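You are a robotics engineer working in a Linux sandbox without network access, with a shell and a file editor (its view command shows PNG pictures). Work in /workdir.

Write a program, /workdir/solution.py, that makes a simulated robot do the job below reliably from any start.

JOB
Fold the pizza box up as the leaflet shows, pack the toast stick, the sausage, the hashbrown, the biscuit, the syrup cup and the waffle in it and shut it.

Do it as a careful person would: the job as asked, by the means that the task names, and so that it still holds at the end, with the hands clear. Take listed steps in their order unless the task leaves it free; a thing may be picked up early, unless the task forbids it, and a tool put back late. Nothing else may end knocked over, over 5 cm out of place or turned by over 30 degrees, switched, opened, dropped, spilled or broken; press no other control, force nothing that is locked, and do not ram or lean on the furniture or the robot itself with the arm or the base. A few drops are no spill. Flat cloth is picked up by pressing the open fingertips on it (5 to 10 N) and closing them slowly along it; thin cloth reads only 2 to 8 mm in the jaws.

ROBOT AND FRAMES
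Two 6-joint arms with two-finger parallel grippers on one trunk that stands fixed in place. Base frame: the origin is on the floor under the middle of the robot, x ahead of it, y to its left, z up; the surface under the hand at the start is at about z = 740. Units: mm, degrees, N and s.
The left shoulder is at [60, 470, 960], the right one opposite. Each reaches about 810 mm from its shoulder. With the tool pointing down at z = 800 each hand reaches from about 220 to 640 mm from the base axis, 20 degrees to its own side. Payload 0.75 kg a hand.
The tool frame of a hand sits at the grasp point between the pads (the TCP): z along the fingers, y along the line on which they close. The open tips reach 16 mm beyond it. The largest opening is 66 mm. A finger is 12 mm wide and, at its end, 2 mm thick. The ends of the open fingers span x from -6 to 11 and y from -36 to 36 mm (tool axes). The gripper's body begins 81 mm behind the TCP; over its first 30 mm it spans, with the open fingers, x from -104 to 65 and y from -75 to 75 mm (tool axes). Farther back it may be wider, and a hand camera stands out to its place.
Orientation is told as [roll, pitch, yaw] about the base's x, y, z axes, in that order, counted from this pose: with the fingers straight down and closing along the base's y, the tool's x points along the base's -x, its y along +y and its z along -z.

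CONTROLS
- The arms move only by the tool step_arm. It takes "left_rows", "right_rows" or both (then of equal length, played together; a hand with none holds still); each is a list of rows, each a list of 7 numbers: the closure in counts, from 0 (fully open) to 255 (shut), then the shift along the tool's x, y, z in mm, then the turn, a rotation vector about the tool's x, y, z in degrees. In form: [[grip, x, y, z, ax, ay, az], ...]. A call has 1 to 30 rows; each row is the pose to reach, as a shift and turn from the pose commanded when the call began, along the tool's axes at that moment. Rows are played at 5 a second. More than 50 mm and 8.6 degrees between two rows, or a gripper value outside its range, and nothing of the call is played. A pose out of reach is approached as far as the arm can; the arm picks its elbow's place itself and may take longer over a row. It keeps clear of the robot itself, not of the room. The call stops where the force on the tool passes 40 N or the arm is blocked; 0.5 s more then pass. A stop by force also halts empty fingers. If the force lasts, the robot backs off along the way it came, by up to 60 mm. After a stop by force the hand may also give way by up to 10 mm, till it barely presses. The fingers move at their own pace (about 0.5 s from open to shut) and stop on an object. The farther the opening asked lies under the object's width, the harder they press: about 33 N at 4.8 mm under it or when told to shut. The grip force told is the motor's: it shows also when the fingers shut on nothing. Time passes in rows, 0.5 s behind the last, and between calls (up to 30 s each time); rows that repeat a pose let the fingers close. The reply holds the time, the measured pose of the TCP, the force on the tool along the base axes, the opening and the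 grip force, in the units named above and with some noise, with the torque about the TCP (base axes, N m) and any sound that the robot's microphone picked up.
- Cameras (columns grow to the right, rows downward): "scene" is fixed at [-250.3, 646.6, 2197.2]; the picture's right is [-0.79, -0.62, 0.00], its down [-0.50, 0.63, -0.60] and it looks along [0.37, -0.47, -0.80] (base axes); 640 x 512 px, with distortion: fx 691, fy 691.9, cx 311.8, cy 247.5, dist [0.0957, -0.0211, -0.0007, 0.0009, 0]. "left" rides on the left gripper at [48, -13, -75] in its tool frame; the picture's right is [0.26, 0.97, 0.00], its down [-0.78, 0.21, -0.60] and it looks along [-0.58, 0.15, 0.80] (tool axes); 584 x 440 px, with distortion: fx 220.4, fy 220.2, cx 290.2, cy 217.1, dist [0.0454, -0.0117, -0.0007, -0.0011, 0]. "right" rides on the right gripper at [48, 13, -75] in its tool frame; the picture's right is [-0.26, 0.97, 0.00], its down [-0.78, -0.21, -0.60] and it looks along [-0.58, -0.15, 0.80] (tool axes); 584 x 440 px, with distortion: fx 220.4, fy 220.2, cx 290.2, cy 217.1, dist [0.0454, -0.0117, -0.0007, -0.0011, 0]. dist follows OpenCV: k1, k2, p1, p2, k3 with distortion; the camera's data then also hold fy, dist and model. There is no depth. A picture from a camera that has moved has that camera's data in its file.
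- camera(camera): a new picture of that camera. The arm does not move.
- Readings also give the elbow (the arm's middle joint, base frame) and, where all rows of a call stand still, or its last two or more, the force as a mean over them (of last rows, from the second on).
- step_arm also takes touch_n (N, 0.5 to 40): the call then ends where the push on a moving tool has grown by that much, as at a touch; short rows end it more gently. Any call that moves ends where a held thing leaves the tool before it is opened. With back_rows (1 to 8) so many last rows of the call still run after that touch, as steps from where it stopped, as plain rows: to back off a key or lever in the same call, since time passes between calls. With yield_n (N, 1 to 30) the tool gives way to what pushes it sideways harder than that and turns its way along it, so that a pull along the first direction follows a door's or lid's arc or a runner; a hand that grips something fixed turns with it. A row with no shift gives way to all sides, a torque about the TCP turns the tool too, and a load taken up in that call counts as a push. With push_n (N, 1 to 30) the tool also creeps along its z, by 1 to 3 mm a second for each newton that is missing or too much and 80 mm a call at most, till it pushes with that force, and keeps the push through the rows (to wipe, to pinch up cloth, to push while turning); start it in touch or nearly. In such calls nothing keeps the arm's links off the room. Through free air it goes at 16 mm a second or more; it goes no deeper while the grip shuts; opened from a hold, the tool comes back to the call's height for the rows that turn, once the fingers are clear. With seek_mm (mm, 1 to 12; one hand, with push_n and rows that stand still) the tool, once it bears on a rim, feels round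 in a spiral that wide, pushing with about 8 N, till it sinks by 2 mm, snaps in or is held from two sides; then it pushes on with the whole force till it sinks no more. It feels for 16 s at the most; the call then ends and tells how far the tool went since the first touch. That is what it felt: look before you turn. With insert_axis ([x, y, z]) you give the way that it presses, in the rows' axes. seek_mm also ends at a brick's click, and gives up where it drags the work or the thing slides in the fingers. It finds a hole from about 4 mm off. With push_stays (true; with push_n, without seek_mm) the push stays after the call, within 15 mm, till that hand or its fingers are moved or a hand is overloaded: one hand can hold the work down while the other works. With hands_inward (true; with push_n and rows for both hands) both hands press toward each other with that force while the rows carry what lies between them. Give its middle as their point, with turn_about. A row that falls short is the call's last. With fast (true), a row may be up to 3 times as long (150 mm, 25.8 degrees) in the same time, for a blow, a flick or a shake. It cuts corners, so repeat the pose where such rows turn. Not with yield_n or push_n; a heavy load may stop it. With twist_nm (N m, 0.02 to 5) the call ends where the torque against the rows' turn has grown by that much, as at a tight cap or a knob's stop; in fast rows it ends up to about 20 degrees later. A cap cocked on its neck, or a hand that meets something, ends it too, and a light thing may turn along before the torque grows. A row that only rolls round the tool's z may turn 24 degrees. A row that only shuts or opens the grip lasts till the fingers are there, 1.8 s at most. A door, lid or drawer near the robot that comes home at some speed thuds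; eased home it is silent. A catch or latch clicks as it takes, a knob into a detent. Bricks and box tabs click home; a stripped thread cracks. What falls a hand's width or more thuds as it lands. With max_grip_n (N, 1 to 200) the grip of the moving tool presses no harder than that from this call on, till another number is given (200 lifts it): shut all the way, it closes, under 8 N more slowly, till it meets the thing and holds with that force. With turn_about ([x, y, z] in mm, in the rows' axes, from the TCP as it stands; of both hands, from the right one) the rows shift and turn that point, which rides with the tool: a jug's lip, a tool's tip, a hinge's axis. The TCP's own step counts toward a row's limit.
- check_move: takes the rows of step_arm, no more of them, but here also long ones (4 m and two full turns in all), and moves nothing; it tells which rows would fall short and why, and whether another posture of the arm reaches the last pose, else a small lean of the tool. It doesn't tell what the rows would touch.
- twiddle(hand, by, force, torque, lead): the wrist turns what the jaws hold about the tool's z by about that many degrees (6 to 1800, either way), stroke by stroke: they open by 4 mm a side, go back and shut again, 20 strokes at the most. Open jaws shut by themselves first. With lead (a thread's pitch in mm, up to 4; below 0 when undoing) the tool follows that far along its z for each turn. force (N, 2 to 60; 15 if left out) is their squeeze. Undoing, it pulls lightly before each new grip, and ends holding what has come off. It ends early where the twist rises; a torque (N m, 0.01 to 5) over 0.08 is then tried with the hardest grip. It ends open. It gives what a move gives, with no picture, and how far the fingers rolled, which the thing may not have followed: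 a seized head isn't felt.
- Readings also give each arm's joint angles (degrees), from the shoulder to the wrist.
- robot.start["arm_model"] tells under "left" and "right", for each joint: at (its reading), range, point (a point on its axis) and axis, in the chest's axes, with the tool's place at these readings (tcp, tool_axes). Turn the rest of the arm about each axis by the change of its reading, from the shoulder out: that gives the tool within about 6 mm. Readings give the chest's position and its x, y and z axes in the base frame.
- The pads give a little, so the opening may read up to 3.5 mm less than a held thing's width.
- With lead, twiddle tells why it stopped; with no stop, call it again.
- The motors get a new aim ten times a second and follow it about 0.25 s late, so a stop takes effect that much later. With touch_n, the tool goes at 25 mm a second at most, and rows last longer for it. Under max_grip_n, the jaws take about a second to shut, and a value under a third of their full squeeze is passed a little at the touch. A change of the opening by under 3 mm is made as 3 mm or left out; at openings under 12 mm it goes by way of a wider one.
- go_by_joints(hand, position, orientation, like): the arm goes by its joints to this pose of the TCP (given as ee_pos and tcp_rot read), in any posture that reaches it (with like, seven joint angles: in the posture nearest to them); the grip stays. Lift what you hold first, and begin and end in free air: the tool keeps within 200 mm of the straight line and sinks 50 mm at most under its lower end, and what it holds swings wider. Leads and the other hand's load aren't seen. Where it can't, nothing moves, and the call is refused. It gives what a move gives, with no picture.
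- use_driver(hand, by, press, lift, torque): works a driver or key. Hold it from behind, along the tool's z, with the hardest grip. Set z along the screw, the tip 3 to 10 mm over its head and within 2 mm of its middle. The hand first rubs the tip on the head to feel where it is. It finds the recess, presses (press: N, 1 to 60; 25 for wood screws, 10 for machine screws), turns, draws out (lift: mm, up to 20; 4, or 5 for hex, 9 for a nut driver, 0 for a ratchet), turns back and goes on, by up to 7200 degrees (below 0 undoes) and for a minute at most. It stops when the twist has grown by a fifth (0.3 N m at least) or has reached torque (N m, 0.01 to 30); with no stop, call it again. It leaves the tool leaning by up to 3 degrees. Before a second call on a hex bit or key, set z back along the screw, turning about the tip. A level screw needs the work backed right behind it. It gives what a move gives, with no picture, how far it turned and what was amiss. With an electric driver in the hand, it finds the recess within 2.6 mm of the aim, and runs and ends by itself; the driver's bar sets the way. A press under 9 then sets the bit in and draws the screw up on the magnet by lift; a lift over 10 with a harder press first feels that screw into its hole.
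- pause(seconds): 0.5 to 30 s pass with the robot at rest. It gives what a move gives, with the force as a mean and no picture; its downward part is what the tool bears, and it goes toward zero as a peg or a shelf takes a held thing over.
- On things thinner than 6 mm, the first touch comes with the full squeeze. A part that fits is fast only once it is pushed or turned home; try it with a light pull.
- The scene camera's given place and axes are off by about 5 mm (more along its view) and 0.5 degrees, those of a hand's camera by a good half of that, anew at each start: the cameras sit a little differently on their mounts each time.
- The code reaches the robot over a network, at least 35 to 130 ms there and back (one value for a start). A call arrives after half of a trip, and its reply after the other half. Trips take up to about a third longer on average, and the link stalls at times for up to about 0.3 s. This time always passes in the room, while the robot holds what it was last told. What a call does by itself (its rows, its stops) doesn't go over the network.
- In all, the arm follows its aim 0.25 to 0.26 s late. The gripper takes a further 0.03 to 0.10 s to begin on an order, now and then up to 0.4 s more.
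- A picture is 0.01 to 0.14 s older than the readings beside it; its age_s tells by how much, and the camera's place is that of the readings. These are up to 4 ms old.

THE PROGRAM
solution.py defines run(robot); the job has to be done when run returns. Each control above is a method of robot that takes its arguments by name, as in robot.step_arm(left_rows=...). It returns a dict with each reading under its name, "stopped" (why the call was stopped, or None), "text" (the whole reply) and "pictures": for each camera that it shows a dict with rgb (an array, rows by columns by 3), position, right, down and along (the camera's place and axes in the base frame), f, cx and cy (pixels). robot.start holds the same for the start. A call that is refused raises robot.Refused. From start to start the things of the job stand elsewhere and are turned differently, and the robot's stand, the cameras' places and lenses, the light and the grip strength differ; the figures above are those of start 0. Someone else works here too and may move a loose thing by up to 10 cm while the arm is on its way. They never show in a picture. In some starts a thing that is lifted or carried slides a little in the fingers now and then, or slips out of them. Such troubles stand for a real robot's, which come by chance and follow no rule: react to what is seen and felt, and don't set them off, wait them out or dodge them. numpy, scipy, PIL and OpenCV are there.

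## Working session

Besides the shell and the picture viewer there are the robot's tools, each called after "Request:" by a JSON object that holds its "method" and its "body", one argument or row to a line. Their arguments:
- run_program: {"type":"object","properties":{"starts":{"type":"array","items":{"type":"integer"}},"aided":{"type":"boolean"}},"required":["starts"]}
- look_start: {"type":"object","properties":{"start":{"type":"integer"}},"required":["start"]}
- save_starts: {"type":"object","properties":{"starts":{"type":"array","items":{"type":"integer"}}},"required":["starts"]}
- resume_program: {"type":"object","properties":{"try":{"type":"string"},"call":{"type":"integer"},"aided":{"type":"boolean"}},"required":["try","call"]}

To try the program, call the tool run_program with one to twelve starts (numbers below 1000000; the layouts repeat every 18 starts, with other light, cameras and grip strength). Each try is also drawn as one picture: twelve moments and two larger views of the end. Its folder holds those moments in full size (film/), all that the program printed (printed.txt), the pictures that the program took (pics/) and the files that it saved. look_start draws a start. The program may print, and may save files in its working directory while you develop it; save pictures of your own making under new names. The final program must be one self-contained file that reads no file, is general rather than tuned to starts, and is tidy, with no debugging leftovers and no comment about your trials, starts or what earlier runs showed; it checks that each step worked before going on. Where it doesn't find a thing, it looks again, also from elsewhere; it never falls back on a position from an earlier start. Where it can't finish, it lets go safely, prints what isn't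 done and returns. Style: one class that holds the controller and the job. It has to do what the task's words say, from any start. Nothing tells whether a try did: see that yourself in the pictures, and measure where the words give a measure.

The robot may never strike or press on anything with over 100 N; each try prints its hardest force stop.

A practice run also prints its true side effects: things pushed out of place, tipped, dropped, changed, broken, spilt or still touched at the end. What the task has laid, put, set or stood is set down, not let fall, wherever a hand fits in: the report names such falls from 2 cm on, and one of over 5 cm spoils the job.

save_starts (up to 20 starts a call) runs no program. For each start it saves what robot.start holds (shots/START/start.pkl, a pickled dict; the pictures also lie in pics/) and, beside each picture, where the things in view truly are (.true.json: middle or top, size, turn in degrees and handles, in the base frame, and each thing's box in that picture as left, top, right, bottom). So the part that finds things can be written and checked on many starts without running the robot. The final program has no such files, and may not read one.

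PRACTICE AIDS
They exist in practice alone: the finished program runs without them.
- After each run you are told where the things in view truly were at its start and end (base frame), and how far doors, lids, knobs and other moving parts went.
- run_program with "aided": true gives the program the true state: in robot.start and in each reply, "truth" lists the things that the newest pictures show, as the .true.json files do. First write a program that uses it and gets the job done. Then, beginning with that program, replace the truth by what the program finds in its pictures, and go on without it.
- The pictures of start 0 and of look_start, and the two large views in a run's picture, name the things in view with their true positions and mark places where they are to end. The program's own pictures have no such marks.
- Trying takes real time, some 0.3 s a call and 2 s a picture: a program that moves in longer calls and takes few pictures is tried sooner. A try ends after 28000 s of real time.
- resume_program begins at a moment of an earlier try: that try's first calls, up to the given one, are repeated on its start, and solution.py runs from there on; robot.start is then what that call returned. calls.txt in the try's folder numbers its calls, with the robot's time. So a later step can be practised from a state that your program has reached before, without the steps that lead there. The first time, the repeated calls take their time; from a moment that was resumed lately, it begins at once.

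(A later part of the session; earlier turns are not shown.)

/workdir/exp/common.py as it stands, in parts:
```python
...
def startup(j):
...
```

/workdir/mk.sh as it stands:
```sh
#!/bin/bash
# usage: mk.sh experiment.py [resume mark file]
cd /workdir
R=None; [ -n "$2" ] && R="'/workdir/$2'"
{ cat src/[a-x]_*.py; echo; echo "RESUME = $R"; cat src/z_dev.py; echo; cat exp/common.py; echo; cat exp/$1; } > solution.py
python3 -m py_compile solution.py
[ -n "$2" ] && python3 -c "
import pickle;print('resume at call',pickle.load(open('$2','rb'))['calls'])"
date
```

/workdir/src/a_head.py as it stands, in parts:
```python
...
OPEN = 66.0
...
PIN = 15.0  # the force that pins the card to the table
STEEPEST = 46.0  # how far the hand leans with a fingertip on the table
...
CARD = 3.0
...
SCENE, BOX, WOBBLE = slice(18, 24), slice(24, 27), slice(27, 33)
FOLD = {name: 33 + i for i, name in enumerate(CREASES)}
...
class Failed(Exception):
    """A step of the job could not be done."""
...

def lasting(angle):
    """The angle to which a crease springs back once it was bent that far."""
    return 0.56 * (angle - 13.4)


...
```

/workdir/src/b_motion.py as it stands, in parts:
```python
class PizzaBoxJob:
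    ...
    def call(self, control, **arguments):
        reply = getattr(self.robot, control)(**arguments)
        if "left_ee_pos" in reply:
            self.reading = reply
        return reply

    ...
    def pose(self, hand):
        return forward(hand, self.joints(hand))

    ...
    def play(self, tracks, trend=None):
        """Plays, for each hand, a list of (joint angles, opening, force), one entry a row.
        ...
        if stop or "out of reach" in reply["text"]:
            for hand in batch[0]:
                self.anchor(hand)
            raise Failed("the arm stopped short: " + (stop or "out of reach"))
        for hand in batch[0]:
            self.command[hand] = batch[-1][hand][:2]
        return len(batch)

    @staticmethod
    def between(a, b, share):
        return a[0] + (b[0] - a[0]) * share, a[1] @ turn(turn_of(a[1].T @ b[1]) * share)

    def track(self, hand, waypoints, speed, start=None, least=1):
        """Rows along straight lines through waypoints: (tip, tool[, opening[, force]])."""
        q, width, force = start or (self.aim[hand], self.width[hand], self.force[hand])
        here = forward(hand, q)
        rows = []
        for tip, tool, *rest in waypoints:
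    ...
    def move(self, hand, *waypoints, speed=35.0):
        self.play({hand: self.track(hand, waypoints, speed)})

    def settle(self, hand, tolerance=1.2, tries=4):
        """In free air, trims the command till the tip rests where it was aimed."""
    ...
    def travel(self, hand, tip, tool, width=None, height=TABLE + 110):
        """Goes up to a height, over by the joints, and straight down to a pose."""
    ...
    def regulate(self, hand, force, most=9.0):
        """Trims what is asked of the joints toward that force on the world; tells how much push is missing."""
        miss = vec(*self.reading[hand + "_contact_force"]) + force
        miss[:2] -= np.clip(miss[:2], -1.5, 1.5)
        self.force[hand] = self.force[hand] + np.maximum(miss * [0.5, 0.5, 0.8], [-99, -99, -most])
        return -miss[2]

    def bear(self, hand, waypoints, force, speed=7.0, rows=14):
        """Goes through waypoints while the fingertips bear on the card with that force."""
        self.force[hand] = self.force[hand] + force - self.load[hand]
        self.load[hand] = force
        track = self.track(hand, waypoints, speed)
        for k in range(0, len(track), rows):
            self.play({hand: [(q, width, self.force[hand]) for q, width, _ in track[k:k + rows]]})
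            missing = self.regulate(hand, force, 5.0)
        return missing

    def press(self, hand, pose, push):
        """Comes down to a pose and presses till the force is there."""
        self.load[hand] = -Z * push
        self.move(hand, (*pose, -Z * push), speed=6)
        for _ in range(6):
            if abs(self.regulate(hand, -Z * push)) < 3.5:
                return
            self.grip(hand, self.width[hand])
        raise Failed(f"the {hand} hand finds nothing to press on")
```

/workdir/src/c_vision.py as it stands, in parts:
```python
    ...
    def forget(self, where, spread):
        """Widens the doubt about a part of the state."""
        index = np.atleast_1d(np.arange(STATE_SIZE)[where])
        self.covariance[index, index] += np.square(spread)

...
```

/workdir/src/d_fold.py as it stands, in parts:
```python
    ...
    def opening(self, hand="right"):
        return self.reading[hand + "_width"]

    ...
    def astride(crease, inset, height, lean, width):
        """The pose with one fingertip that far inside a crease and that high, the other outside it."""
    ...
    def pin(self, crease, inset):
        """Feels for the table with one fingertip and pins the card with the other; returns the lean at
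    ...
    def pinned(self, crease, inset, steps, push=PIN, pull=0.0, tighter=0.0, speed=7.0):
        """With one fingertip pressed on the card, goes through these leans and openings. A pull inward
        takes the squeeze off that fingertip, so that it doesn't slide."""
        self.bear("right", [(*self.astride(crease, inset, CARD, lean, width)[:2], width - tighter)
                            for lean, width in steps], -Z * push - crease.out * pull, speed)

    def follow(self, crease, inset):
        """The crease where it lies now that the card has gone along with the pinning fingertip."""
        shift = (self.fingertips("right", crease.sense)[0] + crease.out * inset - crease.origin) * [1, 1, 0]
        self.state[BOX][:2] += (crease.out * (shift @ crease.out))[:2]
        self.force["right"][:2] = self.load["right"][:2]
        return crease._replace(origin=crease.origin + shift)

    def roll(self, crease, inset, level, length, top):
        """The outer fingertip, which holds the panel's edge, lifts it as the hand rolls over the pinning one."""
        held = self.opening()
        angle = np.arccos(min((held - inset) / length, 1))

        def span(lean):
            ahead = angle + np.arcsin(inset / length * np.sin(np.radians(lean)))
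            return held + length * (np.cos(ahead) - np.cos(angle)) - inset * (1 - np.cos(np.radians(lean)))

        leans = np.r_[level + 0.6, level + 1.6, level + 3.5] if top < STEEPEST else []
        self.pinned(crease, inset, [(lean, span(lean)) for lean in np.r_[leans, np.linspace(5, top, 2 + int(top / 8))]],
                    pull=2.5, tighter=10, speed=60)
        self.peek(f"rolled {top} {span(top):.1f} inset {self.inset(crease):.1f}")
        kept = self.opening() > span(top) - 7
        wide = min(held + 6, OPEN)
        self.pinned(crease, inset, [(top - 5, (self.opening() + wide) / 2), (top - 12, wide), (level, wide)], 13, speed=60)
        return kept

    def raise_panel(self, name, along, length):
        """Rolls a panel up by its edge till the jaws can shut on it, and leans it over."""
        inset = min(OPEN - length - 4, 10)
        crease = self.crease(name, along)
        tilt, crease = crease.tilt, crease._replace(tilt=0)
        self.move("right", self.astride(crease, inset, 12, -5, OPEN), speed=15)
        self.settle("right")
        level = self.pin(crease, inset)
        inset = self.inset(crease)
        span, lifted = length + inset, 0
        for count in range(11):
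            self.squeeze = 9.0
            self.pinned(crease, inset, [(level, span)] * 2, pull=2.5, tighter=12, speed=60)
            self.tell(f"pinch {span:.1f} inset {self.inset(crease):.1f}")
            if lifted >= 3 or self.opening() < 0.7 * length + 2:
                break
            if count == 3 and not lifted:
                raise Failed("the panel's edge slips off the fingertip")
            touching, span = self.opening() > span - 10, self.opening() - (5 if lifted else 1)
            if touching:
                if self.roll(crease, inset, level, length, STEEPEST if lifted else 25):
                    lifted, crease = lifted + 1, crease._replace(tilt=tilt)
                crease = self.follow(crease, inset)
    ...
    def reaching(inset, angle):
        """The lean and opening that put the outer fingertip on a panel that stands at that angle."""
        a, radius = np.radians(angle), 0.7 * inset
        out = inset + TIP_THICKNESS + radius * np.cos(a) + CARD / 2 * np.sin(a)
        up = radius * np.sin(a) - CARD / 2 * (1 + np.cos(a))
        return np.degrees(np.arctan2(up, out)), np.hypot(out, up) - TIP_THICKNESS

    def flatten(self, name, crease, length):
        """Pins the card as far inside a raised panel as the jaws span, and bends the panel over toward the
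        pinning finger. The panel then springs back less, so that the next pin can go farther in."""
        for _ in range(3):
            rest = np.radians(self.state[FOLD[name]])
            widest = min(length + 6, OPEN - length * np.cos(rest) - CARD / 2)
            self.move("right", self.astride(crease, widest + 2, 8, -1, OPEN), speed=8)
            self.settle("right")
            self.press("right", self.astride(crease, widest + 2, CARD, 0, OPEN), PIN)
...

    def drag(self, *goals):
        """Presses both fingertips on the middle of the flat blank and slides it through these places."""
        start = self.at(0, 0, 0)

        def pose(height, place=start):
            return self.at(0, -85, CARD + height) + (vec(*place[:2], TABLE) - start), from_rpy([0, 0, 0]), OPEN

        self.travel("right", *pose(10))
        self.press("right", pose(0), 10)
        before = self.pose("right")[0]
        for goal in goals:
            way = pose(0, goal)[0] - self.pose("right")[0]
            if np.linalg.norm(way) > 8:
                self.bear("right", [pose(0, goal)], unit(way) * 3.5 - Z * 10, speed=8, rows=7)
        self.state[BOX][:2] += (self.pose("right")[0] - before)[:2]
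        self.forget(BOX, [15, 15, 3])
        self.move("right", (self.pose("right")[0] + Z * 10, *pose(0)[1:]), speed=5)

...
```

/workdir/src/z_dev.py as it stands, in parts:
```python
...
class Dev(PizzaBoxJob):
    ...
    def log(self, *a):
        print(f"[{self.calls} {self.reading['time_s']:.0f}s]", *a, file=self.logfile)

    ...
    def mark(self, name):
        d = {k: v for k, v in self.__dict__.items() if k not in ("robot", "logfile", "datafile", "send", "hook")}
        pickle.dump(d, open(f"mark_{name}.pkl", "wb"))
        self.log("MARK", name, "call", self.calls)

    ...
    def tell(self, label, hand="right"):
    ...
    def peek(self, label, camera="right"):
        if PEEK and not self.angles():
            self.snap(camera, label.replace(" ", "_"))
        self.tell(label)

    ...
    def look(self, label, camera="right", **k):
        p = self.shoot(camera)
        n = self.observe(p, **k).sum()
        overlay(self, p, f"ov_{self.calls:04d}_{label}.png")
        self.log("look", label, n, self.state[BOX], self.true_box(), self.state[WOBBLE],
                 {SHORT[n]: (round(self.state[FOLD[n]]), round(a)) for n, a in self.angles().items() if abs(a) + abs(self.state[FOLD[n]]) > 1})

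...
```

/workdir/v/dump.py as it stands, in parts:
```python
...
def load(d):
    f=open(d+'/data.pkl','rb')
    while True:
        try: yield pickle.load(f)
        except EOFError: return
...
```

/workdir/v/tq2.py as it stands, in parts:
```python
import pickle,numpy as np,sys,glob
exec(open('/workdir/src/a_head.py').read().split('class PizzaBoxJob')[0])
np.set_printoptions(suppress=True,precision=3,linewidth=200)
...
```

```bash
cd /workdir; python3 - <<'E'
s=open('src/d_fold.py').read()
a=s.index('    def roll(self'); b=s.index('    @staticmethod\n    def reaching')
s=s[:a]+'''    def roll(self, crease, inset, level, length, top):
        """The outer fingertip, which holds the panel's edge, lifts it as the hand rolls over the pinning one."""
        held = self.opening()
        angle = np.arccos(min((held - inset) / length, 1))

        def span(lean):
            ahead = angle + np.arcsin(inset / length * np.sin(np.radians(lean)))
            return held + length * (np.cos(ahead) - np.cos(angle)) - inset * (1 - np.cos(np.radians(lean)))

        leans = np.r_[level + 0.6, level + 1.6, level + 3.5] if top < STEEPEST else []
        self.pinned(crease, inset, [(lean, span(lean)) for lean in np.r_[leans, np.linspace(5, top, 2 + int(top / 8))]],
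                    PIN + top / 12, pull=2, tighter=10, speed=60)
        self.peek(f"rolled {top} {span(top):.1f} inset {self.inset(crease):.1f}")
        kept = self.opening() > span(top) - 7
        wide = min(held + 6, OPEN)
        self.pinned(crease, inset, [(top - 5, (self.opening() + wide) / 2), (top - 12, wide), (level, wide)], 13, speed=60)
        return kept

    def pin_again(self, crease, inset):
        """Lifts the pinning fingertip and sets it down that far inside the crease."""
        self.move("right", self.astride(crease, self.inset(crease), 8, -1, self.width["right"]),
                  self.astride(crease, inset, 8, -1, OPEN), speed=8)
        self.settle("right")
        self.press("right", self.astride(crease, inset, CARD, -1, OPEN), PIN)
        self.tell(f"pin again {inset:.1f} {self.inset(crease):.1f}")
        return self.inset(crease)

    def raise_panel(self, name, along, length, hold):
        """Rolls a panel up by its edge till the jaws can shut on it, and holds it leant over for a time."""
        inset = min(OPEN - length - 4, 15)
        crease = self.crease(name, along)
        tilt, crease = crease.tilt, crease._replace(tilt=0)
        self.move("right", self.astride(crease, inset, 12, -5, OPEN), speed=15)
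        self.settle("right")
        level = self.pin(crease, inset)
        inset = self.inset(crease)
        span, rolls, lifted = length + inset, 0, 0
        self.squeeze = 7.0
        while span > inset + 0.3 * length:
            self.pinned(crease, inset, [(level, span)] * 2, pull=2, tighter=10, speed=60)
            self.tell(f"pinch {span:.1f} inset {self.inset(crease):.1f}")
            stalled, span = self.opening() > span - 8, self.opening() - (5 if lifted else 1)
            if stalled:
                if rolls == 7 or rolls == 3 and not lifted:
                    raise Failed("the panel's edge slips off the fingertip")
                rolls += 1
                lifted += self.roll(crease, inset, level, length, STEEPEST if lifted else 25)
                crease = self.follow(crease, inset)._replace(tilt=tilt * (lifted > 0))
                if lifted > 1 and rolls % 2 == 0:
                    inset = self.pin_again(crease, 16)
                    span = inset + 0.85 * length
        crease, self.squeeze = crease._replace(tilt=tilt), 12.0
        self.pinned(crease, inset, [(level, inset + 8), (20, inset + 4), (STEEPEST + 2, 0.67 * inset + 2)], 13, tighter=6)
        self.peek("leant")
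        if self.opening() < 0.8:
            raise Failed("the jaws don't shut on the panel")
        if hold:
            self.call("pause", seconds=hold)
        self.pinned(crease, inset, [(30, inset + 12), (0, inset + 32)], 11, speed=9)
        crease = self.follow(crease, inset)
        self.state[FOLD[name]] = lasting(85 + STEEPEST, hold)
        self.peek("raised")
        return crease

'''+s[b:]
a=s.index('    def flatten(self'); b=s.index('    def drag(self')
s=s[:a]+'''    def flatten(self, name, crease, length, last, hold):
        """Pins the card as far inside a raised panel as the jaws span, and bends the panel over to an angle."""
        widest = min(length + 6, OPEN - length * np.cos(np.radians(self.state[FOLD[name]])) - CARD / 2)
        inset = min(self.pin_again(crease, widest + 1), widest)
        crease = self.follow(crease, inset)
        sweep = [self.reaching(inset, angle) for angle in np.linspace(85, last, 7)]
        self.squeeze = 25.0
        self.pinned(crease, inset, sweep, PIN + 5, speed=6)
        self.peek(f"swept {last}")
        if hold:
            self.call("pause", seconds=hold)
        self.pinned(crease, inset, sweep[-2::-1] + [(0, OPEN)], 12, speed=9)
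        self.state[FOLD[name]] = lasting(last, hold)
        self.peek("back")
        return self.follow(crease, inset)

    def stand_up(self, name, along, length, hold=0.0, over=None):
        """Raises a flat panel and bends it over that far, so that it springs back to about upright."""
        crease = self.crease(name, along)
        self.log("crease", name, crease.sense, crease.tilt)
        self.travel("right", *self.astride(crease, 8, 40, -5, OPEN))
        self.look("hover")
        crease = self.raise_panel(name, along, length, 0 if over else hold)
        if over:
            crease = self.flatten(name, crease, length, over, hold)
        self.move("right", self.astride(crease, self.inset(crease), 8, 0, self.width["right"]),
                  self.astride(crease, 28, 14, 0, OPEN), self.astride(crease, 28, 90, 0, OPEN), speed=15)
        self.forget(FOLD[name], 4)
        self.forget(BOX, [6, 6, 2])
        self.look("stood")

'''+s[b:]
open('src/d_fold.py','w').write(s)
s=open('src/a_head.py').read()
s=s.replace('''def lasting(angle):
    """The angle to which a crease springs back once it was bent that far."""
    return 0.56 * (angle - 13.4)''','''def lasting(angle, held=0.0):
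    """The angle to which a crease springs back once it was bent that far for so many seconds."""
    return (0.66 - 0.1 * np.exp(-held / 8)) * (angle - 13.4)''')
open('src/a_head.py','w').write(s)
s=open('src/b_motion.py').read()
a=s.index('    def bear(self'); b=s.index('    def press(self')
s=s[:a]+'''    def bear(self, hand, waypoints, force, speed=7.0, rows=14):
        """Goes through waypoints while the fingertips bear on the card, in the end with that force."""
        track = self.track(hand, waypoints, speed)
        rise = (force - self.load[hand]) / len(track)
        for k in range(0, len(track), rows):
            part = track[k:k + rows]
            self.play({hand: [(q, width, self.force[hand] + rise * (i + 1)) for i, (q, width, _) in enumerate(part)]})
            self.load[hand] = self.load[hand] + rise * len(part)
            self.regulate(hand, self.load[hand], 5.0)

'''+s[b:]
open('src/b_motion.py','w').write(s)
E
cat > exp/e11.py <<'E'
def experiment(j):
    startup(j)
    j.stand_up("near", 65, 53.2, 15, 140 if j.layout % 2 else None)
    j.mark("near")
    j.stand_up("far", 65, 53.2, 15, 140 if j.layout % 2 else None)
    j.mark("sides")
E
./mk.sh e11.py
```

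```text
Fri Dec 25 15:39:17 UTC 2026
```

Request:
{"method": "run_program", "body": {
  "starts": [0,9,2,7],
  "aided": true
}}

```text
start 0: the program ran to its end; ended at 143 s after 75 calls; force stops 0; side effects: go box is still touched; go box left side is still touched; picture: runs/041_start0/film.png
truly, at the start (base frame, mm): pizza box middle [385.0, -298.0, 741.0], turned 172.0 degrees; toast stick middle [312.0, 92.0, 762.0], turned -100.0 degrees; pizza box inside top [384.0, -300.0, 743.0], turned 172.0 degrees; sausage middle [373.0, 90.0, 762.0], turned -105.0 degrees; hashbrown middle [458.0, 108.0, 760.0], turned -14.0 degrees; biscuit middle [440.0, 20.0, 764.0], turned -102.0 degrees; syrup cup middle [552.0, 89.0, 763.0], turned -102.0 degrees; waffle middle [526.0, 3.0, 760.0], turned -99.0 degrees; serving board middle [425.0, 69.0, 746.0], turned -102.0 degrees; pizza box front wall middle [403.0, -171.0, 741.0], turned to -0.0 degrees (shut 90.0, open 0.0); pizza box wall top middle [408.0, -142.0, 741.0], turned to -0.0 degrees (shut 90.0, open 0.0); pizza box inner wall middle [412.0, -113.0, 741.0], turned to 0.0 degrees (shut 90.0, open 0.0); pizza box right front ear middle [282.0, -154.0, 741.0], turned to -0.0 degrees (shut 90.0, open 0.0); pizza box right side middle [263.0, -280.0, 741.0], turned to 0.0 degrees (shut 90.0, open 0.0); pizza box left front ear middle [525.0, -190.0, 741.0], turned to -0.0 degrees (shut 90.0, open 0.0); pizza box left side middle [506.0, -316.0, 741.0], turned to 0.0 degrees (shut 90.0, open 0.0)
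truly, at the end (base frame, mm): pizza box middle [380.0, -295.0, 741.0], turned 172.0 degrees; toast stick middle [312.0, 92.0, 762.0], turned -100.0 degrees; pizza box inside top [380.0, -297.0, 743.0], turned 172.0 degrees; sausage middle [373.0, 90.0, 762.0], turned -105.0 degrees; hashbrown middle [458.0, 108.0, 760.0], turned -14.0 degrees; biscuit middle [440.0, 20.0, 764.0], turned -102.0 degrees; syrup cup middle [552.0, 89.0, 763.0], turned -102.0 degrees; waffle middle [526.0, 3.0, 760.0], turned -99.0 degrees; pizza box left front ear middle [520.0, -187.0, 744.0], turned to 0.1 degrees (shut 90.0, open 0.0); pizza box left side middle [502.0, -313.0, 744.0], turned to 6.4 degrees (shut 90.0, open 0.0); pizza box front wall middle [399.0, -168.0, 742.0], turned to 0.1 degrees (shut 90.0, open 0.0); pizza box wall top middle [403.0, -139.0, 742.0], turned to -0.0 degrees (shut 90.0, open 0.0); pizza box inner wall middle [407.0, -110.0, 742.0], turned to -0.0 degrees (shut 90.0, open 0.0); pizza box left back ear middle [483.0, -439.0, 745.0], turned to 0.4 degrees (shut 90.0, open 0.0); pizza box right front ear middle [296.0, -154.0, 767.0], turned to 0.0 degrees (shut 90.0, open 0.0); pizza box back wall middle [361.0, -422.0, 742.0], turned to 0.0 degrees (shut 90.0, open 0.0)
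truly, parts that move: pizza box front wall turns from 90 (shut) to 0 (open) degrees: -0 at the start, -0 to 0.1 on the way, 0.1 at the end; pizza box wall top turns from 90 (shut) to 0 (open) degrees: -0 at the start, -0 to -0 on the way, -0 at the end; pizza box inner wall turns from 90 (shut) to 0 (open) degrees: 0 at the start, 0 to 0 on the way, -0 at the end; pizza box right front ear turns from 90 (shut) to 0 (open) degrees: -0 at the start, -0 to -0 on the way, 0 at the end; pizza box right side turns from 90 (shut) to 0 (open) degrees: 0 at the start, 0 to 132.7 on the way, 75.1 at the end; pizza box left front ear turns from 90 (shut) to 0 (open) degrees: -0 at the start, -0 to 0.1 on the way, 0.1 at the end; pizza box left side turns from 90 (shut) to 0 (open) degrees: 0 at the start, 0 to 6.4 on the way, 6.4 at the end; pizza box lid flap turns from 90 (shut) to 0 (open) degrees: 0 at the start, 0 to 0 on the way, 0 at the end
   raise Failed("the panel's edge slips off the fingertip")
<run_path>.Failed: the panel's edge slips off the fingertip

start 9: the program ran to its end; ended at 204 s after 113 calls; force stops 0; side effects: go box is still touched; go box left side is still touched; picture: runs/041_start9/film.png
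truly, at the start (base frame, mm): pizza box middle [427.0, -320.0, 741.0], turned 157.0 degrees; toast stick middle [315.0, 9.0, 762.0], turned -4.0 degrees; pizza box inside top [427.0, -322.0, 743.0], turned 157.0 degrees; sausage middle [311.0, 70.0, 762.0], turned -9.0 degrees; hashbrown middle [285.0, 153.0, 760.0], turned 82.0 degrees; biscuit middle [374.0, 144.0, 764.0], turned -6.0 degrees; syrup cup middle [295.0, 248.0, 763.0], turned -6.0 degrees; waffle middle [384.0, 230.0, 760.0], turned -3.0 degrees; pizza box front wall middle [478.0, -202.0, 741.0], turned to -0.0 degrees (shut 90.0, open 0.0); pizza box wall top middle [490.0, -175.0, 741.0], turned to -0.0 degrees (shut 90.0, open 0.0); pizza box right side middle [314.0, -271.0, 741.0], turned to 0.0 degrees (shut 90.0, open 0.0); pizza box right front ear middle [365.0, -154.0, 741.0], turned to -0.0 degrees (shut 90.0, open 0.0); pizza box inner wall middle [502.0, -148.0, 741.0], turned to 0.0 degrees (shut 90.0, open 0.0); pizza box left side middle [540.0, -369.0, 741.0], turned to 0.0 degrees (shut 90.0, open 0.0); pizza box left front ear middle [591.0, -252.0, 741.0], turned to -0.0 degrees (shut 90.0, open 0.0); pizza box back wall middle [376.0, -438.0, 741.0], turned to -0.0 degrees (shut 90.0, open 0.0)
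truly, at the end (base frame, mm): pizza box middle [406.0, -318.0, 741.0], turned 154.0 degrees; toast stick middle [315.0, 9.0, 762.0], turned -4.0 degrees; pizza box inside top [405.0, -320.0, 743.0], turned 154.0 degrees; sausage middle [311.0, 70.0, 762.0], turned -9.0 degrees; hashbrown middle [285.0, 153.0, 760.0], turned 82.0 degrees; biscuit middle [374.0, 144.0, 764.0], turned -6.0 degrees; syrup cup middle [295.0, 248.0, 763.0], turned -6.0 degrees; waffle middle [384.0, 230.0, 760.0], turned -3.0 degrees; pizza box left front ear middle [568.0, -255.0, 757.0], turned to 0.1 degrees (shut 90.0, open 0.0); pizza box left side middle [513.0, -370.0, 757.0], turned to 34.4 degrees (shut 90.0, open 0.0); pizza box front wall middle [462.0, -203.0, 742.0], turned to 0.2 degrees (shut 90.0, open 0.0); pizza box wall top middle [475.0, -176.0, 742.0], turned to 0.0 degrees (shut 90.0, open 0.0); pizza box inner wall middle [487.0, -149.0, 742.0], turned to 0.0 degrees (shut 90.0, open 0.0); pizza box left back ear middle [457.0, -484.0, 757.0], turned to 0.1 degrees (shut 90.0, open 0.0); pizza box right front ear middle [366.0, -157.0, 766.0], turned to 0.0 degrees (shut 90.0, open 0.0); pizza box right side middle [310.0, -272.0, 766.0], turned to 69.1 degrees (shut 90.0, open 0.0)
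truly, parts that move: pizza box front wall turns from 90 (shut) to 0 (open) degrees: -0 at the start, -0 to 0.2 on the way, 0.2 at the end; pizza box wall top turns from 90 (shut) to 0 (open) degrees: -0 at the start, -0 to -0 on the way, 0 at the end; pizza box right side turns from 90 (shut) to 0 (open) degrees: 0 at the start, 0 to 130.3 on the way, 69.1 at the end; pizza box right front ear turns from 90 (shut) to 0 (open) degrees: -0 at the start, -0 to 0.1 on the way, 0 at the end; pizza box inner wall turns from 90 (shut) to 0 (open) degrees: 0 at the start, 0 to 0 on the way, 0 at the end; pizza box left side turns from 90 (shut) to 0 (open) degrees: 0 at the start, 0 to 106.1 on the way, 34.4 at the end; pizza box left front ear turns from 90 (shut) to 0 (open) degrees: -0 at the start, -0 to 0.1 on the way, 0.1 at the end; pizza box back wall turns from 90 (shut) to 0 (open) degrees: -0 at the start, -0 to 0.4 on the way, 0 at the end
   raise Failed("the panel's edge slips off the fingertip")
<run_path>.Failed: the panel's edge slips off the fingertip

start 2: the program ran to its end; ended at 130 s after 64 calls; force stops 0; side effects: go box left side is still touched; picture: runs/041_start2/film.png
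truly, at the start (base frame, mm): pizza box middle [432.0, -237.0, 741.0], turned 166.0 degrees; toast stick middle [558.0, 60.0, 762.0], turned 71.0 degrees; pizza box inside top [432.0, -238.0, 743.0], turned 166.0 degrees; sausage middle [499.0, 72.0, 762.0], turned 66.0 degrees; hashbrown middle [412.0, 68.0, 760.0], turned 157.0 degrees; biscuit middle [444.0, 152.0, 764.0], turned 69.0 degrees; syrup cup middle [323.0, 102.0, 763.0], turned 69.0 degrees; waffle middle [362.0, 183.0, 760.0], turned 72.0 degrees; pizza box right front ear middle [343.0, -83.0, 741.0], turned to -0.0 degrees (shut 90.0, open 0.0); pizza box right side middle [313.0, -207.0, 741.0], turned to 0.0 degrees (shut 90.0, open 0.0); pizza box front wall middle [463.0, -112.0, 741.0], turned to -0.0 degrees (shut 90.0, open 0.0); pizza box wall top middle [470.0, -83.0, 741.0], turned to -0.0 degrees (shut 90.0, open 0.0); pizza box inner wall middle [477.0, -54.0, 741.0], turned to 0.0 degrees (shut 90.0, open 0.0); serving board middle [451.0, 101.0, 746.0], turned 69.0 degrees; pizza box right back ear middle [282.0, -331.0, 741.0], turned to 0.0 degrees (shut 90.0, open 0.0); pizza box left front ear middle [582.0, -142.0, 741.0], turned to -0.0 degrees (shut 90.0, open 0.0)
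truly, at the end (base frame, mm): pizza box middle [415.0, -238.0, 742.0], turned 165.0 degrees; toast stick middle [558.0, 60.0, 762.0], turned 71.0 degrees; pizza box inside top [414.0, -239.0, 743.0], turned 165.0 degrees; sausage middle [499.0, 72.0, 762.0], turned 66.0 degrees; hashbrown middle [412.0, 68.0, 760.0], turned 157.0 degrees; biscuit middle [444.0, 152.0, 764.0], turned 69.0 degrees; syrup cup middle [323.0, 102.0, 763.0], turned 69.0 degrees; waffle middle [362.0, 183.0, 760.0], turned 72.0 degrees; pizza box left front ear middle [567.0, -147.0, 742.0], turned to 0.3 degrees (shut 90.0, open 0.0); pizza box left side middle [533.0, -270.0, 741.0], turned to 0.0 degrees (shut 90.0, open 0.0); pizza box front wall middle [449.0, -114.0, 742.0], turned to 0.0 degrees (shut 90.0, open 0.0); pizza box wall top middle [457.0, -85.0, 742.0], turned to -0.0 degrees (shut 90.0, open 0.0); pizza box inner wall middle [464.0, -57.0, 742.0], turned to -0.0 degrees (shut 90.0, open 0.0); pizza box left back ear middle [500.0, -393.0, 742.0], turned to 0.4 degrees (shut 90.0, open 0.0); pizza box right front ear middle [348.0, -87.0, 767.0], turned to -0.2 degrees (shut 90.0, open 0.0); pizza box back wall middle [381.0, -362.0, 742.0], turned to 0.0 degrees (shut 90.0, open 0.0)
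truly, parts that move: pizza box right front ear turns from 90 (shut) to 0 (open) degrees: -0 at the start, -0.2 to -0 on the way, -0.2 at the end; pizza box right side turns from 90 (shut) to 0 (open) degrees: 0 at the start, 0 to 128.7 on the way, 73.6 at the end; pizza box front wall turns from 90 (shut) to 0 (open) degrees: -0 at the start, -0 to 0.2 on the way, 0 at the end; pizza box wall top turns from 90 (shut) to 0 (open) degrees: -0 at the start, -0 to -0 on the way, -0 at the end; pizza box inner wall turns from 90 (shut) to 0 (open) degrees: 0 at the start, 0 to 0 on the way, -0 at the end; pizza box right back ear turns from 90 (shut) to 0 (open) degrees: 0 at the start, -0.2 to 0 on the way, -0.2 at the end; pizza box left front ear turns from 90 (shut) to 0 (open) degrees: -0 at the start, -0 to 0.3 on the way, 0.3 at the end; pizza box lid flap turns from 90 (shut) to 0 (open) degrees: 0 at the start, 0 to 0 on the way, 0 at the end
   raise Failed("the panel's edge slips off the fingertip")
<run_path>.Failed: the panel's edge slips off the fingertip

start 7: the program ran to its end; ended at 30 s after 19 calls; force stops 0; side effects: none; picture: runs/041_start7/film.png
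truly, at the start (base frame, mm): pizza box middle [388.0, -264.0, 741.0], turned -169.0 degrees; toast stick middle [285.0, 131.0, 762.0], turned -76.0 degrees; pizza box inside top [388.0, -266.0, 743.0], turned -169.0 degrees; sausage middle [342.0, 153.0, 762.0], turned -81.0 degrees; hashbrown middle [413.0, 203.0, 760.0], turned 10.0 degrees; biscuit middle [432.0, 115.0, 764.0], turned -78.0 degrees; syrup cup middle [506.0, 222.0, 763.0], turned -78.0 degrees; waffle middle [517.0, 133.0, 760.0], turned -75.0 degrees; serving board middle [398.0, 154.0, 746.0], turned -78.0 degrees; pizza box front wall middle [363.0, -138.0, 741.0], turned to -0.0 degrees (shut 90.0, open 0.0); pizza box wall top middle [358.0, -109.0, 741.0], turned to -0.0 degrees (shut 90.0, open 0.0); pizza box inner wall middle [352.0, -80.0, 741.0], turned to 0.0 degrees (shut 90.0, open 0.0); pizza box right front ear middle [243.0, -162.0, 741.0], turned to -0.0 degrees (shut 90.0, open 0.0); pizza box right side middle [267.0, -288.0, 741.0], turned to 0.0 degrees (shut 90.0, open 0.0); pizza box left front ear middle [484.0, -116.0, 741.0], turned to -0.0 degrees (shut 90.0, open 0.0); pizza box left side middle [509.0, -241.0, 741.0], turned to 0.0 degrees (shut 90.0, open 0.0)
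truly, at the end (base frame, mm): pizza box middle [388.0, -264.0, 741.0], turned -169.0 degrees; toast stick middle [285.0, 131.0, 762.0], turned -76.0 degrees; pizza box inside top [388.0, -266.0, 743.0], turned -169.0 degrees; sausage middle [342.0, 153.0, 762.0], turned -81.0 degrees; hashbrown middle [413.0, 203.0, 760.0], turned 10.0 degrees; biscuit middle [432.0, 115.0, 764.0], turned -78.0 degrees; syrup cup middle [506.0, 222.0, 763.0], turned -78.0 degrees; waffle middle [517.0, 133.0, 760.0], turned -75.0 degrees; pizza box right front ear middle [243.0, -162.0, 741.0], turned to -0.0 degrees (shut 90.0, open 0.0); pizza box right side middle [267.0, -288.0, 741.0], turned to 0.0 degrees (shut 90.0, open 0.0); pizza box front wall middle [363.0, -138.0, 741.0], turned to -0.0 degrees (shut 90.0, open 0.0); pizza box wall top middle [358.0, -109.0, 741.0], turned to -0.0 degrees (shut 90.0, open 0.0); pizza box inner wall middle [352.0, -80.0, 741.0], turned to 0.0 degrees (shut 90.0, open 0.0); pizza box right back ear middle [291.0, -413.0, 741.0], turned to 0.0 degrees (shut 90.0, open 0.0); pizza box back wall middle [412.0, -390.0, 741.0], turned to -0.0 degrees (shut 90.0, open 0.0); pizza box left front ear middle [484.0, -116.0, 741.0], turned to -0.0 degrees (shut 90.0, open 0.0)
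truly, parts that move: pizza box front wall turns from 90 (shut) to 0 (open) degrees: -0 at the start, -0 to -0 on the way, -0 at the end; pizza box wall top turns from 90 (shut) to 0 (open) degrees: -0 at the start, -0 to -0 on the way, -0 at the end; pizza box inner wall turns from 90 (shut) to 0 (open) degrees: 0 at the start, 0 to 0 on the way, 0 at the end; pizza box right front ear turns from 90 (shut) to 0 (open) degrees: -0 at the start, -0 to -0 on the way, -0 at the end; pizza box right side turns from 90 (shut) to 0 (open) degrees: 0 at the start, 0 to 0 on the way, 0 at the end; pizza box left front ear turns from 90 (shut) to 0 (open) degrees: -0 at the start, -0 to -0 on the way, -0 at the end; pizza box left side turns from 90 (shut) to 0 (open) degrees: 0 at the start, 0 to 0 on the way, 0 at the end; pizza box right lid wing turns from 90 (shut) to 0 (open) degrees: 0 at the start, 0 to 0 on the way, 0 at the end
ise Failed("the arm stopped short: " + (stop or "out of reach"))
<run_path>.Failed: the arm stopped short: out of reach
```

```bash
cd /workdir; cat > lgs.sh <<'E'
#!/bin/bash
# logs of the newest run (all starts); $1 = grep pattern, $2 = width
cd /workdir; n=$(ls runs | tail -1 | cut -c1-3); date
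for d in runs/${n}_*; do echo "== $d"; grep -v -e '^ ' -e ' obs ' -e "'left': array" -e ' blank ' $d/log.txt | grep -E "${1:-.}" | sed -E 's/ +/ /g; s/\[ /[/g; s/ ?tip \[[^]]*\]//; s/, 74[12],/,/; s/, 0\)/)/; s/the commanded pose.*//' | cut -c1-${2:-200}; done
E
./lgs.sh . 150
```

```text
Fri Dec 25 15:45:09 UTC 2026
== runs/041_start0
[15 24s] MARK cal call 15
[15 24s] crease near 1 0
[17 28s] look hover 92 [386.5 -299. -8.8] [385. -298. -8.] [0.2 0.3 0.2 -0. -0.1 0.1] {}
[20 32s] table 0.89 card 2.79 err [1.1 -1.1 0.7] w 65.6 gf 0.0 F [-0. -1.1 14.7] box (385, -298, -8) 
[21 34s] pinch 62.9 inset 9.2 err [0.3 -0.9 0.9] w 61.4 gf 4.4 F [-2.8 -0.1 10.9] box (384, -298, -8) 
[22 37s] rolled 25 59.4 inset 8.6 err [-0.7 -0.3 0.3] w 58.5 gf 6.7 F [-4.4 -0.2 12.5] box (384, -298, -8) near=31
[24 40s] pinch 60.4 inset 9.4 err [0.3 0.3 0.7] w 59.3 gf 7.3 F [-3.7 -3. 16. ] box (384, -298, -8) near=10
[25 42s] rolled 46.0 53.4 inset 8.4 err [-0.9 1.5 0.4] w 52.4 gf 5.0 F [-4.7 -0.3 16.3] box (384, -298, -8) near=65
[29 48s] pin again 16.0 16.1 err [0.4 -1.3 0.9] w 65.3 gf 0.0 F [-1.4 -2.9 14.7] box (385, -298, -8) near=30
[30 50s] pinch 61.3 inset 15.2 err [2.3 -0.8 0.8] w 55.1 gf 4.5 F [-0.8 -0.8 13.3] box (384, -298, -8) near=30
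[31 52s] rolled 46.0 41.4 inset 15.0 err [1.4 0.3 -2. ] w 33.7 gf 1.3 F [0.4 1.2 13. ] box (384, -298, -8) near=102
[33 56s] pinch 50.1 inset 16.1 err [-6.8 0.1 0.2] w 63.9 gf 7.6 F [-8.1 -2.7 15.2] box (385, -297, -8) near=4
[34 58s] rolled 46.0 52.8 inset 16.5 err [-1.3 1.4 1.8] w 57.0 gf 4.3 F [-3.5 -0.7 19.7] box (385, -297, -8) near=63
[42 69s] pin again 16.0 15.5 err [-0.3 -0.8 0.9] w 65.6 gf 0.0 F [-1.6 -2.8 12.4] box (385, -298, -8) near=35
[43 70s] pinch 60.8 inset 14.2 err [3.2 -1.2 0.7] w 51.7 gf 0.6 F [1. -0.2 11. ] box (384, -297, -8) near=35
[44 72s] pinch 46.7 inset 13.2 err [0.5 -1.5 0.7] w 41.0 gf 3.9 F [-1.1 -0.2 14.5] box (384, -297, -8) near=48
[45 75s] rolled 46.0 25.9 inset 13.2 err [1.2 -0.5 -3.3] w 15.6 gf 0.0 F [-2.4 1.3 13.7] box (383, -297, -8) near=121
[47 78s] pinch 36.0 inset 14.3 err [2. -0.5 0.9] w 29.6 gf 0.9 F [1.5 1.3 11.7] box (384, -297, -7) near=63
[48 81s] rolled 46.0 13.8 inset 9.4 err [-2.6 0.7 -3.2] w 3.6 gf 0.3 F [-5.5 -0.4 16.4] box (383, -297, -7) near=133
[51 86s] pin again 16.0 16.6 err [0.7 -0.6 0.4] w 65.8 gf 0.0 F [-0.6 -2.7 16.7] box (387, -297, -8) near=69
[52 87s] pinch 61.8 inset 15.3 err [3.9 -1.2 0.7] w 51.3 gf 1.8 F [1.7 1.7 8.8] box (386, -296, -7) near=69
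[53 89s] pinch 46.3 inset 13.9 err [2.2 -1.5 0.8] w 36.4 gf 0.2 F [-0.8 0.1 13.1] box (385, -296, -7) near=69
[54 92s] leant err [-0.7 -0.3 -2.3] w 5.4 gf 0.2 F [-5.5 -1.3 11.1] box (385, -296, -7) near=129
[56 110s] raised err [-2.3 -1. 0.7] w 47.9 gf 0.2 F [-1.7 -1.1 18.3] box (386, -296, -7) near=76
[58 113s] look stood 101 [386.9 -297.9 -7.7] [386. -296. -7.] [-0.1 0. -0.1 -0. -0. -0. ] {'near': (76, 75)}
[58 113s] MARK near call 58
[58 113s] crease far -1 0
[60 116s] look hover 72 [388.2 -297.1 -7.5] [386. -296. -7.] [-0.2 -0.3 -0.4 -0.1 -0. 0. ] {}
[65 123s] table 0.48 card 2.85 err [-2. -0.4 0. ] w 66.0 gf 0.0 F [0.4 -0.5 13.6] box (386, -296, -7) 
[66 124s] pinch 64.0 inset 10.9 err [0.2 -0.4 0.4] w 64.6 gf 6.3 F [2.8 0.5 11.4] box (386, -296, -7) 
[67 127s] rolled 25 63.4 inset 12.8 err [-6.3 -1. -2.7] w 53.4 gf 0.0 F [-4.5 -3.5 25.9] box (384, -296, -8) near=75
[69 130s] pinch 63.6 inset 8.3 err [2. 0.2 0.2] w 62.4 gf 9.1 F [3.9 1.8 10.8] box (383, -296, -7) 
[70 133s] rolled 25 60.1 inset 10.2 err [-3.7 -1. -2.5] w 50.3 gf 0.1 F [-4.1 -1.3 16.3] box (381, -296, -8) near=75
[72 137s] pinch 61.4 inset 10.1 err [0.8 -0.2 0.1] w 61.5 gf 9.1 F [2.7 -0.1 11.4] box (381, -296, -8) 
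[73 139s] rolled 25 58.9 inset 11.1 err [-3.8 -0.7 -2.2] w 50.7 gf 0.1 F [-0.9 -1.6 16.2] box (380, -296, -8) near=75 far=6
[75 142s] pinch 60.5 inset 9.4 err [1.5 0.1 0.3] w 60.5 gf 7.7 F [5.6 1.8 15.2] box (380, -295, -8) far=6
[75 142s] Traceback (most recent call last):
<run_path>.Failed: the panel's edge slips off the fingertip
[75 142s] MARK end call 75
== runs/041_start2
[15 26s] MARK cal call 15
[15 26s] crease near 1 -10
[17 30s] look hover 69 [428. -233. -13.6] [432. -237. -14.] [0.1 -0.4 -0.5 -0.1 -0. 0. ] {}
[20 34s] table 0.60 card 2.46 err [0.6 -0.2 0. ] w 65.9 gf 0.1 F [0. 0.2 14.9] box (432, -237, -14) 
[21 36s] pinch 62.5 inset 8.6 err [0.1 -0.3 -0. ] w 61.0 gf 4.4 F [-2.2 -0.2 12.7] box (432, -236, -14) 
[22 38s] rolled 25 59.1 inset 7.9 err [3.1 -0.1 -2.3] w 48.8 gf 0.1 F [-1.1 1.3 10.2] box (431, -236, -14) near=4
[24 42s] pinch 60.0 inset 9.0 err [-0.7 -0.4 0. ] w 60.7 gf 8.8 F [-2.4 0.1 17.8] box (433, -237, -14) near=4
[25 45s] rolled 25 58.7 inset 8.9 err [-0.3 0.3 -0.2] w 58.1 gf 6.4 F [-5. -1. 15.2] box (433, -237, -14) near=36
[27 48s] pinch 59.7 inset 8.2 err [-0.1 -0.6 0.2] w 57.7 gf 9.1 F [-2.8 -1.8 17.7] box (432, -236, -14) near=14
[28 51s] rolled 46.0 51.7 inset 8.3 err [-0.9 0.4 -0.2] w 51.1 gf 3.7 F [-3. -1.6 17.7] box (432, -236, -14) near=67
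[30 55s] pinch 52.7 inset 7.6 err [1.4 -0.8 0.1] w 46.6 gf 4.7 F [-0.8 0.2 9.7] box (432, -236, -14) near=34
[31 58s] rolled 46.0 38.7 inset 6.3 err [0.7 -1.3 -4.6] w 27.8 gf 0.0 F [-1.5 0.7 14.7] box (432, -236, -14) near=101
[38 68s] pin again 16.0 15.3 err [-0.6 -1.1 0.2] w 65.9 gf 0.0 F [-0.5 -2.4 13.6] box (434, -237, -14) near=54
[39 69s] pinch 60.5 inset 12.9 err [2. -2.1 0.3] w 51.8 gf 0.3 F [-0.5 1.7 8.4] box (433, -237, -14) near=53
[40 71s] pinch 46.8 inset 12.3 err [2.4 -2.3 0.3] w 35.9 gf 0.0 F [-2.5 -1.2 18.6] box (432, -237, -14) near=53
[41 74s] leant err [-1.3 -0.9 -1.7] w 6.7 gf 0.0 F [-0.8 -0.6 10.6] box (432, -237, -14) near=129
[43 92s] raised err [-0.4 -0.2 -0.1] w 47.4 gf 0.1 F [-2.5 -2.8 16. ] box (435, -237, -14) near=74
[45 95s] look stood 85 [431.5 -232. -13.6] [435. -237. -14.] [0.1 0.1 -0.1 -0.1 -0.1 0. ] {'near': (74, 74)}
[45 95s] MARK near call 45
[45 95s] crease far -1 10
[47 99s] look hover 62 [432.2 -231.8 -13.5] [435. -237. -14.] [-0.1 -0. -0.3 -0.1 -0. 0. ] {}
[54 109s] table -0.41 card 3.28 err [-1.9 -2.2 -0.4] w 65.9 gf 0.0 F [-1.2 -1.5 13.5] box (435, -237, -14) 
[55 111s] pinch 63.9 inset 7.3 err [1.3 -2.5 -0.2] w 59.9 gf 6.5 F [6.2 2.3 13.2] box (434, -237, -14) 
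[56 114s] rolled 25 57.0 inset 10.9 err [-4.4 -4.3 -3.3] w 47.4 gf 0.1 F [-1.7 -2.5 18.1] box (430, -236, -15) near=74
[58 117s] pinch 58.9 inset 9.0 err [-0.1 -2.3 -0.3] w 55.5 gf 8.1 F [1.6 -0.7 11. ] box (427, -237, -14) 
[59 120s] rolled 25 51.9 inset 11.6 err [-5.9 -3.9 -3.9] w 40.7 gf 0.1 F [-1.5 -2.5 17.9] box (423, -237, -15) near=74
[61 124s] pinch 54.5 inset 7.1 err [1.9 -1.4 -0.5] w 51.1 gf 7.4 F [5.6 2.6 11.1] box (422, -237, -15) 
[62 126s] rolled 25 47.0 inset 9.6 err [-4.3 -4.2 -3.8] w 35.1 gf 0.1 F [-1.3 -1. 16.3] box (417, -237, -16) near=74
[64 130s] pinch 50.1 inset 10.9 err [0.1 -1. -0.7] w 50.7 gf 8.2 F [7.1 5.1 13.4] box (415, -238, -15) 
[64 130s] Traceback (most recent call last):
<run_path>.Failed: the panel's edge slips off the fingertip
[64 130s] MARK end call 64
== runs/041_start7
[15 24s] MARK cal call 15
[15 24s] crease near 1 0
[17 28s] look hover 100 [388.9 -266.1 10.9] [388. -264. 11.] [0.3 0.4 0.1 0. -0. 0.1] {}
[19 30s] Traceback (most recent call last):
<run_path>.Failed: the arm stopped short: out of reach
[19 30s] MARK end call 19
== runs/041_start9
[15 24s] MARK cal call 15
[15 24s] crease near 1 0
[17 28s] look hover 80 [427.5 -318.3 -23.6] [427. -320. -23.] [-0.1 0.4 0.2 -0. -0. 0. ] {}
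[23 36s] table 0.20 card 3.30 err [-0.7 -1.2 0.4] w 65.7 gf 0.0 F [-0.4 -0.5 15. ] box (427, -320, -23) 
[24 37s] pinch 61.2 inset 7.1 err [-0.1 -1.3 0.3] w 59.7 gf 6.7 F [-2.3 -0.7 13. ] box (427, -320, -23) 
[25 40s] rolled 25 58.1 inset 7.2 err [-0.7 -0.7 -0.4] w 57.9 gf 5.3 F [-2.1 -1.9 17.5] box (427, -320, -23) near=32
[27 43s] pinch 58.7 inset 4.9 err [-1.2 -0.6 0.6] w 54.9 gf 8.5 F [-1.8 1.2 12.1] box (427, -319, -23) near=11
[28 45s] rolled 46.0 49.5 inset 5.2 err [-3.2 0.4 0.4] w 50.7 gf 5.0 F [-3.3 -0.5 23. ] box (427, -319, -23) near=65
[35 55s] pin again 16.0 15.4 err [-0.4 -0.9 0.2] w 65.7 gf 0.0 F [-3.2 -2. 16.9] box (426, -320, -23) near=30
[36 56s] pinch 60.6 inset 14.5 err [2.6 -0.8 0.3] w 53.7 gf 7.4 F [-0.2 -1.6 15.6] box (426, -320, -23) near=31
[37 59s] rolled 46.0 40.5 inset 14.4 err [0.7 0.1 -1.4] w 35.4 gf 4.5 F [-1.8 1.2 9.2] box (426, -320, -23) near=99
[39 63s] pinch 48.7 inset 15.2 err [-6.1 -0. 0. ] w 60.6 gf 6.7 F [-6.8 -3.4 17.3] box (426, -320, -23) near=9
[40 65s] rolled 46.0 49.1 inset 13.8 err [-3. 1.3 1.4] w 53.1 gf 4.7 F [-3.1 -1. 18. ] box (426, -320, -23) near=66
[46 74s] pin again 16.0 14.7 err [-1.1 -0.3 0.1] w 65.7 gf 0.3 F [-0. -0.4 13. ] box (426, -320, -23) near=38
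[47 75s] pinch 60.0 inset 14.2 err [3.3 -0.3 0.3] w 52.2 gf 0.5 F [0.7 0.9 13.1] box (426, -320, -23) near=38
[48 78s] rolled 46.0 39.4 inset 13.7 err [1.8 0.2 -3. ] w 30.9 gf 3.8 F [-1.9 0.5 12.5] box (425, -320, -23) near=99
[50 82s] pinch 47.2 inset 14.1 err [1.4 -0.4 0.3] w 43.2 gf 1.1 F [0.4 2.6 14.2] box (425, -319, -23) near=48
[51 84s] rolled 46.0 29.2 inset 14.1 err [3.1 0.1 -4.2] w 18.0 gf 0.0 F [0.2 2.8 15.8] box (425, -319, -23) near=114
[58 94s] pin again 16.0 16.0 err [0.3 -0.6 0.5] w 65.4 gf 0.1 F [-1.9 -1.4 15.2] box (424, -320, -23) near=58
[59 95s] pinch 61.2 inset 14.8 err [4.3 -1. 0.5] w 50.4 gf 0.9 F [0.5 1. 8.1] box (424, -320, -23) near=58
[60 96s] pinch 45.4 inset 14.3 err [3.2 -1.6 0.4] w 35.7 gf 0.8 F [0.1 -1. 14.3] box (423, -319, -22) near=58
[61 100s] leant err [-1.1 -0.7 -2.8] w 5.1 gf 0.0 F [-4.1 -1.1 11.1] box (423, -319, -22) near=130
[62 102s] raised err [-3.2 -0.8 0.2] w 47.4 gf 0.0 F [-2.3 -2.1 17.1] box (423, -320, -23) near=68
[64 105s] pin again 43.7 43.5 err [0.1 0.3 0.5] w 65.4 gf 0.1 F [-1.9 -0.6 12.7] box (424, -320, -23) near=68
[65 108s] swept 140 err [-1.1 0.6 -0.5] w 26.1 gf 0.2 F [-2. 0.2 18.2] box (423, -320, -23) near=124
[67 127s] back err [-1.6 0. 0.4] w 65.4 gf 0.0 F [-1.2 -2. 12.1] box (424, -320, -23) near=70
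[69 130s] look stood 67 [422.9 -318.9 -22.7] [423. -320. -23.] [0. 0. -0.1 -0. 0. -0. ] {'near': (82, 70)}
[69 130s] MARK near call 69
[69 130s] crease far -1 10
[71 133s] look hover 64 [424. -318.4 -22.5] [423. -320. -23.] [-0.1 -0.3 -0.3 -0.1 0. 0. ] {}
[75 139s] table 0.39 card 2.67 err [-1.4 -1.3 -0.2] w 65.4 gf 0.0 F [-0.8 -1.8 11.2] box (423, -320, -23) 
[76 140s] pinch 63.1 inset 9.5 err [0.2 -1.1 0.1] w 62.7 gf 4.6 F [1.7 0.2 12.1] box (423, -320, -23) 
[77 143s] rolled 25 61.1 inset 10.9 err [-1.1 -1.8 -0.9] w 60.6 gf 6.8 F [1.5 0.1 22.3] box (422, -320, -23) near=70 far=32
[79 147s] pinch 61.7 inset 9.9 err [-0.1 0.2 -0. ] w 61.5 gf 5.5 F [3.3 1.1 15.2] box (422, -320, -23) far=11
[80 149s] rolled 46.0 56.3 inset 12.9 err [-3. -0.8 -2.3] w 55.2 gf 7.3 F [-2.2 -2.9 20.5] box (421, -319, -23) near=70 far=66
[85 157s] pin again 16.0 16.2 err [-0.2 -1. 0. ] w 66.0 gf 0.1 F [1.5 -1. 15.9] box (420, -319, -23) far=30
[86 158s] pinch 61.5 inset 15.5 err [-0.8 -1. 0.1] w 58.2 gf 5.6 F [1.6 0.7 10. ] box (421, -320, -23) far=30
[87 161s] rolled 46.0 45.0 inset 18.8 err [-6.1 -1.4 -5.7] w 34.5 gf 1.6 F [-5. -3.5 19.1] box (420, -319, -24) near=69 far=106
[89 164s] pinch 53.2 inset 18.6 err [3.6 -1.7 0.2] w 65.1 gf 5.4 F [5.9 2.5 11.2] box (414, -317, -25) far=1
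[90 167s] rolled 46.0 54.3 inset 20.5 err [-2.7 -1.4 -0.2] w 58.2 gf 4.8 F [-3.8 -4.8 25.9] box (413, -317, -25) near=69 far=59
[97 176s] pin again 16.0 17.5 err [-1.5 -1.4 -0.4] w 66.0 gf 0.0 F [2.5 1.8 16.1] box (414, -317, -25) far=32
[98 178s] pinch 62.7 inset 14.6 err [-0.1 -1.3 -0. ] w 56.7 gf 5.1 F [-0.1 -0.9 15.8] box (416, -317, -25) near=69 far=32
[99 180s] rolled 46.0 41.8 inset 19.2 err [-5. -2.4 -5.3] w 31.8 gf 0.7 F [-1.9 -1.8 15.6] box (413, -317, -25) near=69 far=106
[101 184s] pinch 51.7 inset 20.5 err [3. -2.5 -0.2] w 63.9 gf 7.5 F [7.5 3.4 14. ] box (407, -317, -26) far=1
[102 187s] rolled 46.0 51.1 inset 21.4 err [-1.7 -2.1 0.4] w 57.0 gf 8.9 F [-3. -4.3 25.4] box (407, -317, -26) near=69 far=58
[109 196s] pin again 16.0 17.6 err [-1.6 -1.6 -0.4] w 66.0 gf 0.2 F [0.7 0.5 13.1] box (407, -317, -26) far=32
[110 198s] pinch 62.8 inset 16.9 err [-1. -1.5 0.1] w 59.4 gf 4.2 F [1.5 -1.1 12.6] box (408, -317, -26) near=69 far=32
[111 200s] rolled 46.0 45.0 inset 17.8 err [-0.7 -2.7 -1.4] w 43.2 gf 4.9 F [2.2 -1.1 17.1] box (407, -317, -26) near=69 far=85
[113 204s] pinch 54.4 inset 17.6 err [1. -1.3 0.1] w 56.4 gf 4.2 F [3.3 0.8 13.2] box (406, -318, -26) near=69 far=34
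[113 204s] Traceback (most recent call last):
<run_path>.Failed: the panel's edge slips off the fingertip
[113 204s] MARK end call 113
```

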